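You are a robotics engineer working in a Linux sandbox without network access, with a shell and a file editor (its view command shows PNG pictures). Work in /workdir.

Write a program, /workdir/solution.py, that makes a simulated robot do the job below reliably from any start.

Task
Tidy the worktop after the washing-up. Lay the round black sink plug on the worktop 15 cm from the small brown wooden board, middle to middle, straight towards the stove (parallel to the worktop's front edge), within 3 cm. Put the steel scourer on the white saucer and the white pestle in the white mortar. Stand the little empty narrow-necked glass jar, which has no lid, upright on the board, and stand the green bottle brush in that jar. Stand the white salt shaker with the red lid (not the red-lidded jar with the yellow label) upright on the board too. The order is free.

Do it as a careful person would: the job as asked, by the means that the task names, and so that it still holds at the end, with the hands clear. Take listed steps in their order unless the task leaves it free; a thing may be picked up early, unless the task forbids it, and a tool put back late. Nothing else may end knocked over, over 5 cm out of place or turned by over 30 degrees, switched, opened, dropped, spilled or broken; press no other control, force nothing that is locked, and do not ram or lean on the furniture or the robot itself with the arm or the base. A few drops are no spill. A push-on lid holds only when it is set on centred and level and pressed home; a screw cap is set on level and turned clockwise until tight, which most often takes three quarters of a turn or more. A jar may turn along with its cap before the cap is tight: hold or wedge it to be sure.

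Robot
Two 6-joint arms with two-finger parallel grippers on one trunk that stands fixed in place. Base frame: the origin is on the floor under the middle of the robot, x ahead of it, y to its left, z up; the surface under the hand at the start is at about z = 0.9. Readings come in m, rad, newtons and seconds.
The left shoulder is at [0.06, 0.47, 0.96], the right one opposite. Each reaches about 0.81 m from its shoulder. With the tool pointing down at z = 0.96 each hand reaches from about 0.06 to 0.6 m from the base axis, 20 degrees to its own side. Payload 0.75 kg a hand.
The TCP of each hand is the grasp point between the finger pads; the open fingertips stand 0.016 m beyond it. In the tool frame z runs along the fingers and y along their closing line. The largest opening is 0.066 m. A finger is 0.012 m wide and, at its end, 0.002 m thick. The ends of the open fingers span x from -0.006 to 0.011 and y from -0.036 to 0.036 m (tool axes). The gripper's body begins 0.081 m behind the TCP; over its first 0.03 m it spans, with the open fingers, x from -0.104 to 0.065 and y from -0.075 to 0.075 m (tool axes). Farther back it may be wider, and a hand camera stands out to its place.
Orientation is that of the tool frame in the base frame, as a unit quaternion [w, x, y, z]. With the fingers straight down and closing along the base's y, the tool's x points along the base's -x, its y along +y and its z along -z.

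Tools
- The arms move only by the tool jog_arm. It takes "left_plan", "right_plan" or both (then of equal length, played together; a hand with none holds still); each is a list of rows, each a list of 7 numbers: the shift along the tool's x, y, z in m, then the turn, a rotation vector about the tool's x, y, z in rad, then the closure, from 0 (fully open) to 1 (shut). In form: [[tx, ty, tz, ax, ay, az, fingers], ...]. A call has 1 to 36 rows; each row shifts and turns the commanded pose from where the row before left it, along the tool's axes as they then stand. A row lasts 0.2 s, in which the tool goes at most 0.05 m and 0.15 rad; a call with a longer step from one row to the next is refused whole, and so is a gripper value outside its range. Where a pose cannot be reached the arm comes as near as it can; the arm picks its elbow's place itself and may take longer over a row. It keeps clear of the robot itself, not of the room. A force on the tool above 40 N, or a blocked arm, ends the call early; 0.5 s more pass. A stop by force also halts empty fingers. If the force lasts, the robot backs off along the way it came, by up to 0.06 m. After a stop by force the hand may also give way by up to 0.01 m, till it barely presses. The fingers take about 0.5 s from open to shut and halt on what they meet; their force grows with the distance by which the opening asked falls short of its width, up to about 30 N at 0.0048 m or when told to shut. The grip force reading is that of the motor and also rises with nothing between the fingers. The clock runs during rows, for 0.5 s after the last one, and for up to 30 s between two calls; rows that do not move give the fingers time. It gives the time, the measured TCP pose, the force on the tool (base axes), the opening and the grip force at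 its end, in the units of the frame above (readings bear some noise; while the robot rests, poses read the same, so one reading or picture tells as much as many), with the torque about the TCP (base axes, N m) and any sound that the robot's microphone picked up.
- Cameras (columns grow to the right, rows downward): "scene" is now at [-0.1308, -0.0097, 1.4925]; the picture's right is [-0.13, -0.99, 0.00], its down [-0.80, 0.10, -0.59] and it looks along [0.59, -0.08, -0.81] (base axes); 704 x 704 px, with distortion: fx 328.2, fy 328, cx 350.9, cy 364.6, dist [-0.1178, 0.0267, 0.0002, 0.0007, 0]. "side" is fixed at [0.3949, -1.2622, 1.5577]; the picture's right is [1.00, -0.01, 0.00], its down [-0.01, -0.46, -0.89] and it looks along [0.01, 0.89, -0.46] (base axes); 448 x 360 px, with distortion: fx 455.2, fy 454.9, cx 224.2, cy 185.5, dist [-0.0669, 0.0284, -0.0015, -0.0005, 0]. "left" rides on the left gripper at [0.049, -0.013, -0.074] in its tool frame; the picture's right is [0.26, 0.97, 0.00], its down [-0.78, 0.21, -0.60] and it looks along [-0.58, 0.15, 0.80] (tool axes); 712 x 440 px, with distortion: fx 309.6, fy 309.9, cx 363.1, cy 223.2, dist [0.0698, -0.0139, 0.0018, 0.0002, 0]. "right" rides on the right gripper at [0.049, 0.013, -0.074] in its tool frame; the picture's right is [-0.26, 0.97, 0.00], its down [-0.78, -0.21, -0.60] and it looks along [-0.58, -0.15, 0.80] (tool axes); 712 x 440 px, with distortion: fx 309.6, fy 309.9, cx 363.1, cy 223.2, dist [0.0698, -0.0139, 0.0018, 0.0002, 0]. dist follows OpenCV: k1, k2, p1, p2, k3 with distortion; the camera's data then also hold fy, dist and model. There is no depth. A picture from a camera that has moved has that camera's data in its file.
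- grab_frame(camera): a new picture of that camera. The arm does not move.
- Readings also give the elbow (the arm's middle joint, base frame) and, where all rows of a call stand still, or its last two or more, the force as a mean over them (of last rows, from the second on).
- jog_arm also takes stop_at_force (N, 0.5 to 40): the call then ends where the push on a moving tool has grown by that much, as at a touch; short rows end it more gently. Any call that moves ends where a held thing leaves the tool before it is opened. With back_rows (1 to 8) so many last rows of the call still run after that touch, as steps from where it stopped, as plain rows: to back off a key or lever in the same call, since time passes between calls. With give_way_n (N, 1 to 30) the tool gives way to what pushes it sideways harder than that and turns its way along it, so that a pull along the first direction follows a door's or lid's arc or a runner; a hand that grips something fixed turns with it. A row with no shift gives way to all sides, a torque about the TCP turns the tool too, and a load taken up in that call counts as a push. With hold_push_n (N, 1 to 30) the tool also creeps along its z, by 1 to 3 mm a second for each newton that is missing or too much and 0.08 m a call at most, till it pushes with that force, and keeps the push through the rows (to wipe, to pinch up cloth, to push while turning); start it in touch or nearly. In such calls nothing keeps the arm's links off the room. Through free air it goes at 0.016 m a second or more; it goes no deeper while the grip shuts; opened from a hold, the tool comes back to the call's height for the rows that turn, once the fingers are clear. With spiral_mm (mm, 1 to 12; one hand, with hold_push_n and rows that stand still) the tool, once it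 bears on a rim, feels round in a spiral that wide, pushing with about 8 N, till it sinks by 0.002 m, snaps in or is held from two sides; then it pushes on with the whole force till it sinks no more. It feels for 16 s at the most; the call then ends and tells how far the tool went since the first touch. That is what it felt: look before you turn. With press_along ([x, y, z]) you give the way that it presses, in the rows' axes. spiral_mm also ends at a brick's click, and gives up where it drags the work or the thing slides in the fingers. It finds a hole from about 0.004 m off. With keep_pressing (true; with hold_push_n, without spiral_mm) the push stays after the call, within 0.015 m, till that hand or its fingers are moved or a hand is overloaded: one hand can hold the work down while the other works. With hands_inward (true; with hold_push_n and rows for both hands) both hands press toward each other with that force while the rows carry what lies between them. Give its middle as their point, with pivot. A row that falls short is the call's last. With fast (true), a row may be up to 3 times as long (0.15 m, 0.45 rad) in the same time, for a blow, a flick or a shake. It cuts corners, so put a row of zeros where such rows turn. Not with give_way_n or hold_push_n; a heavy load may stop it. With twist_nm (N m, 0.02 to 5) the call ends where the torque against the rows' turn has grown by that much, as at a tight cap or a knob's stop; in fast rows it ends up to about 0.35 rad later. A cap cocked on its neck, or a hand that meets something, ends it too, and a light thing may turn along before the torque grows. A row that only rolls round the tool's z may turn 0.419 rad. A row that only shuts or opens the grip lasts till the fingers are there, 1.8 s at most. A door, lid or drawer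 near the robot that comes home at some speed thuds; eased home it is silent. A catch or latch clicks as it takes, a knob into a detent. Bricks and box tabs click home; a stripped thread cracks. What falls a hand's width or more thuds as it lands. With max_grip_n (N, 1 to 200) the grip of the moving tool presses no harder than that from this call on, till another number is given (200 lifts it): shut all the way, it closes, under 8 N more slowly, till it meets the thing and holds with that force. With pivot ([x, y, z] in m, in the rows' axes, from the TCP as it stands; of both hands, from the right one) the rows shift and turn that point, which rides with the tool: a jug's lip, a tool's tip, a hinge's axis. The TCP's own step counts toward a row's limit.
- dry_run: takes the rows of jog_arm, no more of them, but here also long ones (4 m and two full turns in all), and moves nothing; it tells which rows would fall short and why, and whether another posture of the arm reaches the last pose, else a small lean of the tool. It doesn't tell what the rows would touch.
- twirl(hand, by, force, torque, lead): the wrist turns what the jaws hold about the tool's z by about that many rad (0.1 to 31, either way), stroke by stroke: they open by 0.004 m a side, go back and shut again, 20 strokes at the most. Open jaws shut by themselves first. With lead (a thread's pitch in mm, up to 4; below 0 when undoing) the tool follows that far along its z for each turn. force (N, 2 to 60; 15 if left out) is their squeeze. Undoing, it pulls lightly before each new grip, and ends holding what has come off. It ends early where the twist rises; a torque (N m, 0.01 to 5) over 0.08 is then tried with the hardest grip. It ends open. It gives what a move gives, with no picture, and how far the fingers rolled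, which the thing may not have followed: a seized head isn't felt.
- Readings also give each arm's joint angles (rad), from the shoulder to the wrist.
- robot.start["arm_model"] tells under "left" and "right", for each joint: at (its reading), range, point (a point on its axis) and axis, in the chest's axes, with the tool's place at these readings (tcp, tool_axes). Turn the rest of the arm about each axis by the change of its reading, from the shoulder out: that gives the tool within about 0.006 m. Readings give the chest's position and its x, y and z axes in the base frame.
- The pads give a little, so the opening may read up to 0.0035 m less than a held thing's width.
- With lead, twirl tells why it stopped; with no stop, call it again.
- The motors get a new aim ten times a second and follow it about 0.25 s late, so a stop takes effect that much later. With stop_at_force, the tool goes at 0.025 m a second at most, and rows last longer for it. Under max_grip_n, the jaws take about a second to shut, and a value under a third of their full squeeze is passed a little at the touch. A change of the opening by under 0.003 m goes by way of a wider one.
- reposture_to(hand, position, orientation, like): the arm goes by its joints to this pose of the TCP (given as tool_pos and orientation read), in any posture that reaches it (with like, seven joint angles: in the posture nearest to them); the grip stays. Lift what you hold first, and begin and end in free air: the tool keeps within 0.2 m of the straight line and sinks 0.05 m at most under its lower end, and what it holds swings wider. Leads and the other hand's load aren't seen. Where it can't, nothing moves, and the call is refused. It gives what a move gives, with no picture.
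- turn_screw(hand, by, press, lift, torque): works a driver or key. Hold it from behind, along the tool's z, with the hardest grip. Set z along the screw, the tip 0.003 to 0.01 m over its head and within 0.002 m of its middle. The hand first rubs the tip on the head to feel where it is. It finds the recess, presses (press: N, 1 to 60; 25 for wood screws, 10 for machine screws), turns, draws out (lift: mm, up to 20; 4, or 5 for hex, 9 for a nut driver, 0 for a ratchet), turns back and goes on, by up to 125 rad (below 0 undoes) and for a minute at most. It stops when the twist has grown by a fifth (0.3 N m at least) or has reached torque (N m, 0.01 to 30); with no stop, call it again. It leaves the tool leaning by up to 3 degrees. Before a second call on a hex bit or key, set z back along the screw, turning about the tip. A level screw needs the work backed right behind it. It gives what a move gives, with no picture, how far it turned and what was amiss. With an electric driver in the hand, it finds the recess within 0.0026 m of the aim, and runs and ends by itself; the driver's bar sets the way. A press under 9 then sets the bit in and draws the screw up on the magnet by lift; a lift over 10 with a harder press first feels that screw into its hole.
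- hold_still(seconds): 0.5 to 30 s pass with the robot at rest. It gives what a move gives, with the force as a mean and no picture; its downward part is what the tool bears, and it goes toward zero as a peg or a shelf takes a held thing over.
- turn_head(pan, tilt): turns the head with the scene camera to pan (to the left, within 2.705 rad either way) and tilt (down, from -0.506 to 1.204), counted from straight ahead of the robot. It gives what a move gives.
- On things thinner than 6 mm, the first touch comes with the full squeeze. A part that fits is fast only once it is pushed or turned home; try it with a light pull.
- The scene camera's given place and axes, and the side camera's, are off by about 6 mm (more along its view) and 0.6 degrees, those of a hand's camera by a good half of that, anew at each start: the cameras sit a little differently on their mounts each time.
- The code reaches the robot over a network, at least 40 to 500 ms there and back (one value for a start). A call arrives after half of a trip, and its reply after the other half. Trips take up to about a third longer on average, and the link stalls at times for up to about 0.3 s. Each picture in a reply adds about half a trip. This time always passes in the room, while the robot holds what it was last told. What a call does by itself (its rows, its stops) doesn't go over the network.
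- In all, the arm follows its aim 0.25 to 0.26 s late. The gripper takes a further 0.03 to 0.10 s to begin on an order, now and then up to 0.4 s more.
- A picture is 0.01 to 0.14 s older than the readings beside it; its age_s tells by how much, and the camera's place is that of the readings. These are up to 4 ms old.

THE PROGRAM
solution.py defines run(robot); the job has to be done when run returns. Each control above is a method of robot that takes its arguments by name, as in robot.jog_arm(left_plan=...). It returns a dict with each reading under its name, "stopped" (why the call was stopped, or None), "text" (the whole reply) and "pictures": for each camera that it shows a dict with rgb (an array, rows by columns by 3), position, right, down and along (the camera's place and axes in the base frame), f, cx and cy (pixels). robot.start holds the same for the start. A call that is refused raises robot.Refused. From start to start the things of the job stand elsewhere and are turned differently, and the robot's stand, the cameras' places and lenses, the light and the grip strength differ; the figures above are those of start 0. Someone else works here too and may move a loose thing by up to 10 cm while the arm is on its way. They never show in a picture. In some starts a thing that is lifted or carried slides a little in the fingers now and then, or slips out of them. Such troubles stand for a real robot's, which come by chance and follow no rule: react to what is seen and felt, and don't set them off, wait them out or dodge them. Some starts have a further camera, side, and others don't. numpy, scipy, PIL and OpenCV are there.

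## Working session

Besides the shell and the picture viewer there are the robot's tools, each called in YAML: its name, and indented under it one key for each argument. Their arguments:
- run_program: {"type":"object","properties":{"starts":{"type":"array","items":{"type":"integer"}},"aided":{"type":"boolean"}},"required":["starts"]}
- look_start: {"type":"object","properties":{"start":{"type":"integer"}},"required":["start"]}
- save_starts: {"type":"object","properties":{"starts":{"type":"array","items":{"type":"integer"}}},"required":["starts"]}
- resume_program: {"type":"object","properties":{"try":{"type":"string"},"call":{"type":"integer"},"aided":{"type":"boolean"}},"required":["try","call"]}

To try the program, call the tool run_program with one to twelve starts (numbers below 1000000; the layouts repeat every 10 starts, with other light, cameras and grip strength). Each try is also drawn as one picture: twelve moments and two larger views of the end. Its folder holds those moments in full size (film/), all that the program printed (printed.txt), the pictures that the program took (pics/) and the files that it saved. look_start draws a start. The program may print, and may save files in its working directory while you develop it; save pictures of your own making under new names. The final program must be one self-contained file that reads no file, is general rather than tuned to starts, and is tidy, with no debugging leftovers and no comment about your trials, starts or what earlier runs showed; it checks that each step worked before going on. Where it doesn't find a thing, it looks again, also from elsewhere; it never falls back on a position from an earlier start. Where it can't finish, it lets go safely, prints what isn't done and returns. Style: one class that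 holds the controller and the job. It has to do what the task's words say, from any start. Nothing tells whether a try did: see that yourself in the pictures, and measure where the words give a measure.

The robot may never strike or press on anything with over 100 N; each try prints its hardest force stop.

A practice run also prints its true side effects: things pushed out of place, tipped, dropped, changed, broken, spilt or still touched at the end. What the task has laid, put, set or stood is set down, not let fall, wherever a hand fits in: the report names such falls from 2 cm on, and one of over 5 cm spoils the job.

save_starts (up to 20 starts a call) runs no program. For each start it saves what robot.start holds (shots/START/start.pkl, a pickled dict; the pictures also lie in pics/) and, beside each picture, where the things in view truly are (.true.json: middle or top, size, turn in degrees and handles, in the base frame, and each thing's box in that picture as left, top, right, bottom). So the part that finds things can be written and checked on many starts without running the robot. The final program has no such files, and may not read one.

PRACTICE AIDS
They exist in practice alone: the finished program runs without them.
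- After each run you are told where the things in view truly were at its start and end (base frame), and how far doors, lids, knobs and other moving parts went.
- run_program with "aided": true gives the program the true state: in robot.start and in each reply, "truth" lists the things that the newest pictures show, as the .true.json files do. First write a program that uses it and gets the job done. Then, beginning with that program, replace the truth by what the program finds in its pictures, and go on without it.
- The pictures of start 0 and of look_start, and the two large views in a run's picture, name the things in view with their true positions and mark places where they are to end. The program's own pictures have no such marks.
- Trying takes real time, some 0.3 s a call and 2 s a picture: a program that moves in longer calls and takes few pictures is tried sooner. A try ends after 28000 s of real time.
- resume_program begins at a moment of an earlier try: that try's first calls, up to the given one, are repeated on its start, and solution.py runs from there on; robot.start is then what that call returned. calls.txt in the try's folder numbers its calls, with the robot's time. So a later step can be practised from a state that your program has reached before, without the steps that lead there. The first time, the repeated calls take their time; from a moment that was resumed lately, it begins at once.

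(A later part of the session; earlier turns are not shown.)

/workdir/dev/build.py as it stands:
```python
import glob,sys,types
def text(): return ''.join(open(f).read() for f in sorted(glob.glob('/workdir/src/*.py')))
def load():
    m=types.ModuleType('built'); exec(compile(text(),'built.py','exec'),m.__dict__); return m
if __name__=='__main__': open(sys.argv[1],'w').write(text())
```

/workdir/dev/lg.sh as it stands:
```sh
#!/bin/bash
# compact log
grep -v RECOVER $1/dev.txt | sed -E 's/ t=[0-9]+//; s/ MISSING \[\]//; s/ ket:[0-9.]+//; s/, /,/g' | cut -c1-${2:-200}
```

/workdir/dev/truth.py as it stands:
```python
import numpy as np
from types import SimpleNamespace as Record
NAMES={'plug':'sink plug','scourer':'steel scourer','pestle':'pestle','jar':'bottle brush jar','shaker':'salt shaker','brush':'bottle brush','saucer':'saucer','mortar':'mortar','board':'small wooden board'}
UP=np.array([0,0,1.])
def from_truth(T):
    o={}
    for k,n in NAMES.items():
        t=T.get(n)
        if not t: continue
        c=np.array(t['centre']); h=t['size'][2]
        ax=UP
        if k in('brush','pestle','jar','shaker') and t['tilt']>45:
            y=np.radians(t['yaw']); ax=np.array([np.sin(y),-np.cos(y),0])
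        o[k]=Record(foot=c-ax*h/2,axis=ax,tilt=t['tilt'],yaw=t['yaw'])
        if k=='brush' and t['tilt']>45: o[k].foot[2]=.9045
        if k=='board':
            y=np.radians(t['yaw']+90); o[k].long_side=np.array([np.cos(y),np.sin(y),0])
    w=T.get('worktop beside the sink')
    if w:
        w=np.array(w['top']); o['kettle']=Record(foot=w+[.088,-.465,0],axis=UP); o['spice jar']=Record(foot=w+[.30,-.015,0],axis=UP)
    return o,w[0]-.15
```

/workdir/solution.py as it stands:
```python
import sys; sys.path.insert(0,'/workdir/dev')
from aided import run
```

```bash
cd /workdir; dev/lg.sh runs/022_start504 230 | head -60
```

```text
4 #1 stock 1 boa:1.03[13,7] plu:0.94[10,7] sha:0.50[18,10] spi:0.66 sau:0.72[7,9] mor:0.73[13,14] bru:0.93[18,3] sco:0.54[17,5] jar:0.31[17,7] pes:0.53[2,7]
13 offset [-9.2,3.3,0.0] [([-0.5,1.3,-0.6],[3.6,-1.4,1.7]),([-5.7,-1.7,7.6],[-0.8,-1.7,1.7])]
14 #7 stock 1 boa:1.03[4,10] plu:0.95[1,10] sha:0.55[9,13] spi:0.66 sau:0.73[-2,12] mor:0.73[4,17] bru:0.93[9,6] sco:0.54[7,8] jar:0.42[8,11] pes:0.50[-7,10]
20 #9 stock 3 boa:1.03[4,10] plu:0.95[1,10] spi:0.55 sau:0.73[-2,12] mor:0.73[4,17] bru:0.93[9,6] sha:0.40[7,6] sco:0.57[1,18] jar:0.35[2,11] pes:0.42[1,11]
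20 PICK scourer left tilt 0.30 cost 0.0 [479.2,67.5,900.0]
23 #10  examine scourer 0.88 err [2,2,0] in tool [-3.8,-13.9,135.2]
25 #11  examine scourer 0.84 err [4,0,0] in tool [-3.3,2.8,55.2]
29 #12  examine scourer 0.76 err [5,-1,0] in tool [-3.2,-1.2,16.0]
41    steps [1.6,3.5,2.0,1.8,2.0,0.3,0.1,0.1,0.4,-0.1] F [-4,-4,-4,-6,-6,-8,-11,-14,-16,-23,-7]
46 #13   picked width 0.056 truth [0.468,0.055,0.93] 10 err [12,-6,1]
46 PUT scourer True cost 0.0 [375.7,187.1,908.0]
63    steps [3.1,3.6,3.1,3.4,3.0,1.8,1.1,3.4,0.3,0.1,0.0,-0.2] F [-7,-7,-7,-6,-6,-7,-8,-10,-10,-16,-20,-23,-4]
64 #15   touch width 0.0557 truth [0.366,0.191,0.92] 5 err [12,-7,-1]
68 #16   placed width 0.0659 truth [0.36,0.199,0.92] 7 err 
70 #17 stock 1 boa:1.03[4,10] plu:0.95[1,10] spi:0.66 sau:0.78[-2,12] mor:0.73[4,17] bru:0.93[9,6] sha:0.54[9,13] jar:0.44[8,11] pes:0.53[6,11] sco*:0.48[-8,5]
70 PICK plug right tilt 0.40 cost 0.2 [381.2,-22.8,900.0]
73 #18  examine plug 0.75 err [1,9,0] in tool [14.9,-2.0,128.1]
76 #19  examine plug 0.74 err [3,6,0] in tool [2.6,-3.7,57.5]
80 #20  examine plug 0.64 err [3,4,1] in tool [1.7,-1.7,14.6]
88 #21   picked width 0.0106 truth [0.379,-0.036,0.926] 3 err [3,4,0]
88 PUT plug True cost 0.0 [418.9,-324.0,900.0]
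104    steps [3.1,3.1,2.5,3.4,2.6,2.7,3.6,0.2,0.1,0.2,-0.4] F [-8,-8,-9,-8,-8,-7,-8,-12,-16,-20,-24,-2]
105 #23   touch width 0.0106 truth [0.419,-0.328,0.912] 1 err [4,5,-2]
109 #24   placed width 0.0509 truth [0.408,-0.318,0.912] 0 err 
111 #25 stock 1 boa:1.03[4,10] spi:0.67 sau:0.80[-2,12] mor:0.73[4,17] bru:0.93[9,6] sha:0.56[9,13] jar:0.45[8,11] pes:0.56[6,11] sco*:0.49[0,10] plu*:0.95[6,8]
111 PICK pestle left tilt 0.90 cost 0.1 [472.9,-64.9,900.0]
114 #26  examine pestle 0.78 err [7,9,0] in tool [13.0,-2.6,128.6]
116 #27  examine pestle 0.68 err [6,12,3] in tool [0.7,1.4,43.0]
118 #28  examine pestle 0.61 err [6,11,5] in tool [-1.6,-0.5,-5.0]
123 #29   picked width 0.0144 truth [0.467,-0.075,0.986] 1 err [4,10,5]
123 PUT pestle True cost 0.0 [669.2,243.0,912.0]
140    steps [1.9,2.1,0.6,1.1,3.4,2.6,2.1,0.0,0.0,-0.2,0.0,0.2] F [-6,-6,-5,-6,-6,-6,-7,-7,-8,-11,-13,-15,0]
141 #31   touch width 0.0134 truth [0.665,0.226,0.975] 4 err [6,15,4]
145 #32   placed width 0.0592 truth [0.669,0.225,0.974] 0 err 
147 #33 stock 1 boa:1.03[4,10] spi:0.67 sau:0.81[-2,12] mor:0.75[3,17] bru:0.93[9,6] sha:0.57[9,13] jar:0.43[8,11] sco*:0.50[0,10] plu*:0.95[6,8] pes*:0.57[-1,18]
147 PICK jar right tilt 0.70 cost 0.1 [606.2,-113.2,900.0]
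150 #34  examine jar 0.33 err [8,9,0] in tool [17.9,-2.4,114.2]
152 #35  examine jar 0.35 err [11,9,1] in tool [-0.9,-3.8,46.8]
155 #36  examine jar 0.29 err [8,7,2] in tool [2.2,0.1,-7.4]
163 #37   picked width 0.0403 truth [0.599,-0.125,0.974] 1 err [8,7,1]
163 PUT jar True cost 0.0 [373.8,-158.3,912.0]
179    steps [3.4,3.4,2.2,2.5,3.0,2.1,0.2,0.2,0.2,0.1,-0.1] F [-7,-7,-7,-7,-7,-7,-10,-12,-14,-15,-17,-1]
180 #39   touch width 0.0403 truth [0.368,-0.162,0.958] 0 err [8,7,1]
184 #40   placed width 0.0659 truth [0.368,-0.162,0.958] 0 err 
186 #41 stock 1 boa:1.00[3,10] spi:0.66 sau:0.81[-2,12] mor:0.74[3,17] bru:0.93[9,6] sha:0.55[9,13] sco*:0.50[0,10] plu*:0.96[6,8] pes*:0.57[-1,18] jar*:0.43[6,7]
186 PICK shaker right tilt 1.00 cost 0.7 [690.4,-90.0,900.0]
189 SETBACK the shaker is not where it was
189 #42  examine shaker inf err [9,13,0] in tool [23.4,2.3,115.5]
193 #43 stock 1 boa:1.01[3,10] spi:0.66 sau:0.81[-3,12] mor:0.73[3,17] bru:0.93[9,6] sha:0.44[9,13] sco*:0.49[-1,10] plu*:0.97[6,8] pes*:0.57[51,33] jar*:0.46[6,7]
193 PICK shaker right tilt 1.00 cost 0.7 [690.4,-90.0,900.0]
196 #44  examine shaker 0.35 err [10,8,0] in tool [22.9,-5.6,114.3]
200 #45  examine shaker 0.49 err [9,6,1] in tool [-8.0,-0.7,38.6]
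204 #46  examine shaker 0.35 err [8,7,4] in tool [-2.5,1.8,-7.1]
212 #47   picked width 0.0429 truth [0.668,-0.109,0.984] 1 err [8,6,4]
212 PUT shaker True cost 1.6 [460.5,-172.9,912.0]
228    steps [3.4,2.4,2.5,0.2,-0.1,0.2,0.2,0.2,0.2,0.1,0.4] F [-5,-6,-6,-6,-9,-10,-12,-14,-16,-18,-19,-6]
229 #49   touch width 0.0429 truth [0.451,-0.182,0.968] 0 err [12,12,13]
233 #50   placed width 0.0659 truth [0.451,-0.182,0.968] 0 err 
235 #51 stock 1 boa:0.98[3,10] spi:0.65 sau:0.81[-2,12] mor:0.74[3,17] bru:0.93[9,6] sco*:0.49[0,11] plu*:0.96[6,8] pes*:0.58[-1,18] jar*:0.43[5,8] sha*:0.71[6,9]
235 PICK brush right tilt 1.85 cost 1.3 [395.9,-389.0,904.5]
```

View /workdir/runs/022_start507/film.png

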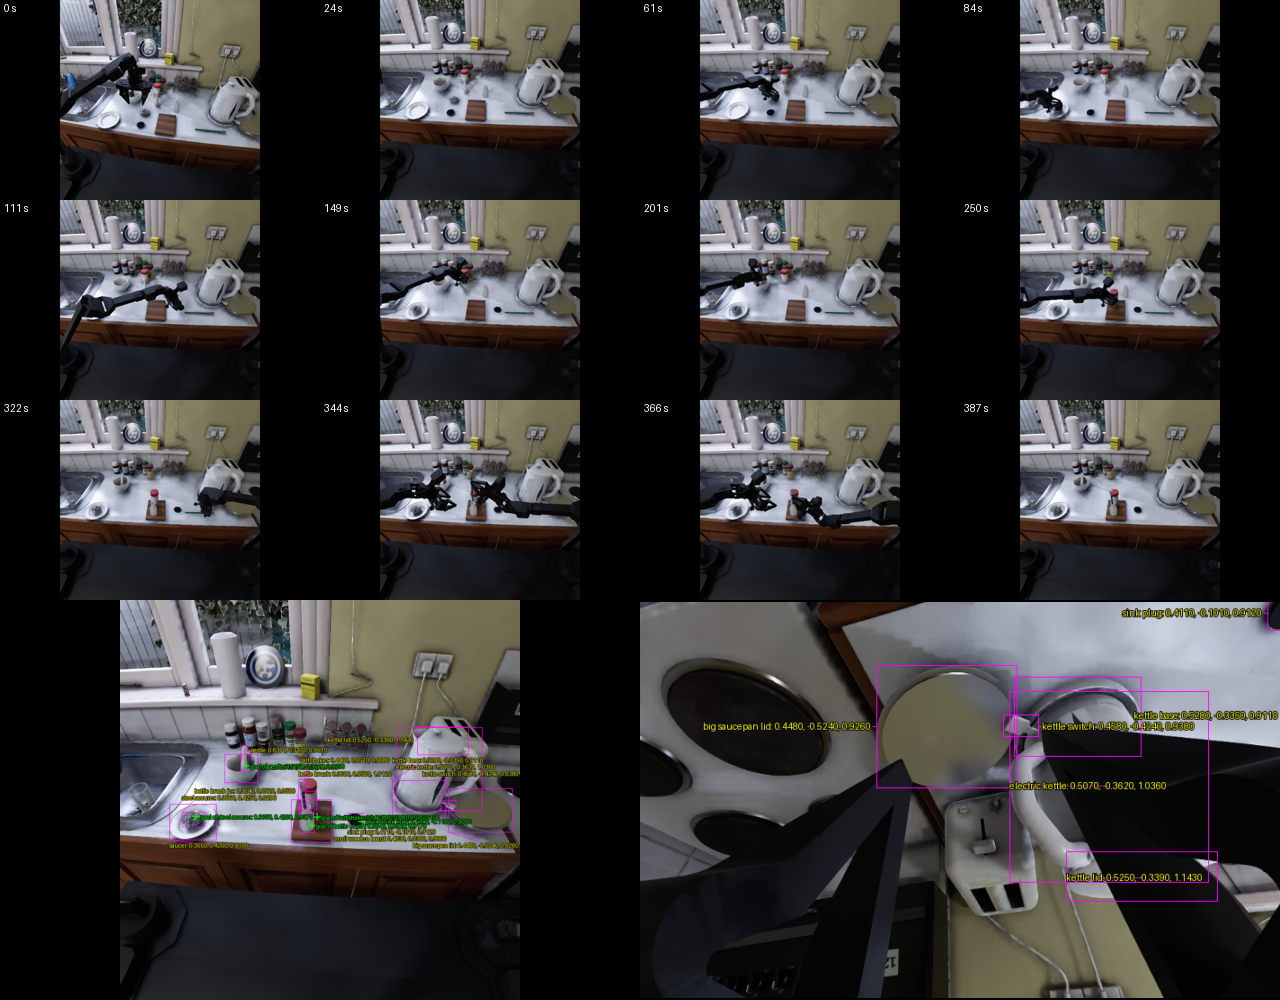

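```bash
cd /workdir; cat > dev/moved.py <<'E'
import sys,pickle,glob,numpy as np
sys.path.insert(0,'/workdir/dev')
from truth import NAMES
inv={v:k for k,v in NAMES.items()}
for d in sorted(glob.glob('/workdir/runs/0[12]*_start*')):
    try: L=pickle.load(open(d+'/log.pkl','rb'))
    except Exception as e: continue
    prev={}; touched=set()
    for i,e in enumerate(L):
        tag=e[0].split()[-1]; touched.add(tag)
        for n,t in e[3].items():
            if n not in inv: continue
            c=np.array(t['centre'])
            if n in prev and np.linalg.norm(c-prev[n])>0.015 and inv[n]!=tag: print(d[14:],i,e[0],inv[n],'touched' if inv[n] in touched else 'UNTOUCHED',np.round((c-prev[n])*1000))
            prev[n]=c
E
python3 dev/moved.py 2>&1 | tail -40
```

```text
013_start1004 40 check_place jar board UNTOUCHED [-20.  -4.   0.]
013_start2003 82 extra brush jar touched [-21. -26. -17.]
013_start2003 87 extra jar brush touched [-7.  0. 29.]
013_start2003 88 check_place jar board UNTOUCHED [31.  2.  0.]
013_start2003 88 check_place jar brush touched [ 55. 118.  67.]
013_start2003 88 check_place jar shaker touched [31.  4.  0.]
013_start2009 54 survey shaker board UNTOUCHED [-17.  -8.   0.]
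015_start1007 53 survey jar plug touched [-15. -23.   0.]
015_start1007 53 survey jar brush UNTOUCHED [-12. -30.   0.]
015_start3003 39 check_place shaker board UNTOUCHED [-55. -34.   0.]
```

```bash
cd /workdir; dev/lg.sh runs/015_start3003 210 | sed -n '/PICK shaker/,$p' | head -32; cat runs/015_start3003/printed.txt | tail
```

```text
145 PICK shaker left tilt 0.90 cost 2.0 [743.9,234.9,900.0]
148 #34  examine shaker 0.59 err [-2,1,1] in tool [23.1,-6.8,104.1]
150 #35  examine shaker 0.67 err [1,-1,0] in tool [-0.6,-0.9,48.1]
152 #36  examine shaker 0.46 err [2,-1,2] in tool [-0.7,1.6,-4.4]
157 #37   picked width 0.0426 truth [0.742,0.233,0.984] 1 err [5,1,4]
157 PUT shaker True cost 0.0 [492.0,104.2,912.0]
158 FAULT drop shaker [570.8,202.4,958.5]
160 SETBACK let fall for practice
161 #38 stock 1 boa:0.74[7,1] spi:0.46 sau:0.56[1,-3] mor:0.38[7,0] bru:0.95[10,4] jar:0.30[3,1] sco*:0.53[13,4] plu*:0.72[6,3] pes:0.33[-51,-223] MISSING ['shaker']
161 PUT shaker True cost 0.3 [492.2,104.2,912.0]
165 SETBACK the board has been moved
166 #40 stock 1 boa:0.78[3,2] spi:0.25 sau:0.53[1,-1] mor:0.38[7,0] bru:0.95[10,4] jar:0.30[3,1] sco*:0.53[10,3] plu:0.72[6,3] pes:0.33[-51,-223] MISSING ['shaker']
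166 PUT shaker True cost 0.3 [433.4,55.8,912.0]
184    steps [5.4,3.7,3.0,3.3,2.8,2.9,3.5,2.8,1.1,1.2,0.1,0.4,0.1] F [-8,-8,-7,-7,-8,-7,-7,-6,-8,-8,-9,-11,-13,-4]
185 #42   touch width 0.0467 truth [0.466,0.007,0.933] 85 err [-30,48,23]
189 #43   placed width 0.0659 truth [0.467,0.002,0.931] 82 err 
191 #44 stock 1 boa:0.79[8,2] spi:0.45 sau:0.54[1,-2] mor:0.37[8,-1] bru:0.94[10,5] jar:0.43[3,2] sco*:0.53[11,3] plu:0.69[7,4] pes*:0.45[19,8] sha:0.27[13,4]
191 PICK jar left tilt 0.80 cost 0.1 [661.6,176.7,900.0]
194 #45  examine jar 0.70 err [3,2,1] in tool [12.3,-1.7,115.0]
196 #46  examine jar 0.73 err [1,2,1] in tool [2.5,1.0,44.2]
200 #47  examine jar 0.70 err [1,1,1] in tool [1.6,-0.7,-4.6]
205 #48   picked width 0.0403 truth [0.658,0.177,0.957] 2 err [1,1,1]
205 PUT jar True cost 0.0 [356.3,56.8,912.0]
206 FAULT drop jar [630.9,182.3,944.9]
208 SETBACK let fall for practice
210 #49 stock 1 boa:0.82[8,2] spi:0.46 sau:0.55[1,-3] mor:0.39[7,-1] bru:0.94[10,5] sco*:0.53[10,4] plu:0.71[7,4] pes*:0.38[-9,3] sha:0.31[13,4] jar:0.26[217,3]
210 PICK shaker left tilt 1.00 cost 1.8 [500.6,-46.2,924.0]
213 #50  examine shaker 0.63 err [3,1,-6] in tool [-18.1,13.4,113.5]
216 #51  examine shaker 0.60 err [3,-2,-4] in tool [2.4,14.3,50.7]
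220 #52  examine shaker 0.42 err [-7,4,-9] in tool [-4.3,15.2,2.5]
228 #53   picked width 0.0408 truth [0.476,-0.005,0.961] 83 err [-9,5,-10]
228 PUT shaker True cost 1.1 [442.1,61.1,912.0]
Setback: let fall for practice.
Setback: the board has been moved.
Setback: let fall for practice.
Not done: plug, jar, brush.
```

```bash
cd /workdir; python3 dev/build.py solution.py; cp solution.py tmp/solution_v2.py; python3 -c "
import ast,re
s=open('solution.py').read(); t=ast.parse(s)
names=[n.name for n in ast.walk(t) if isinstance(n,ast.FunctionDef)]
print([n for n in names if len(re.findall(r'\b'+n+r'\b',s))<2])
print([c for c in set(re.findall(r'\b[A-Z][A-Z_]+\b',s)) if len(re.findall(r'\b'+c+r'\b',s))<2])
print(len(s.splitlines()))"; grep -n -i -E "open\(|pickle|truth|debug|start [0-9]" solution.py
```

```text
['run', '__init__']
['TCP', 'INTER_LINEAR']
1511
```

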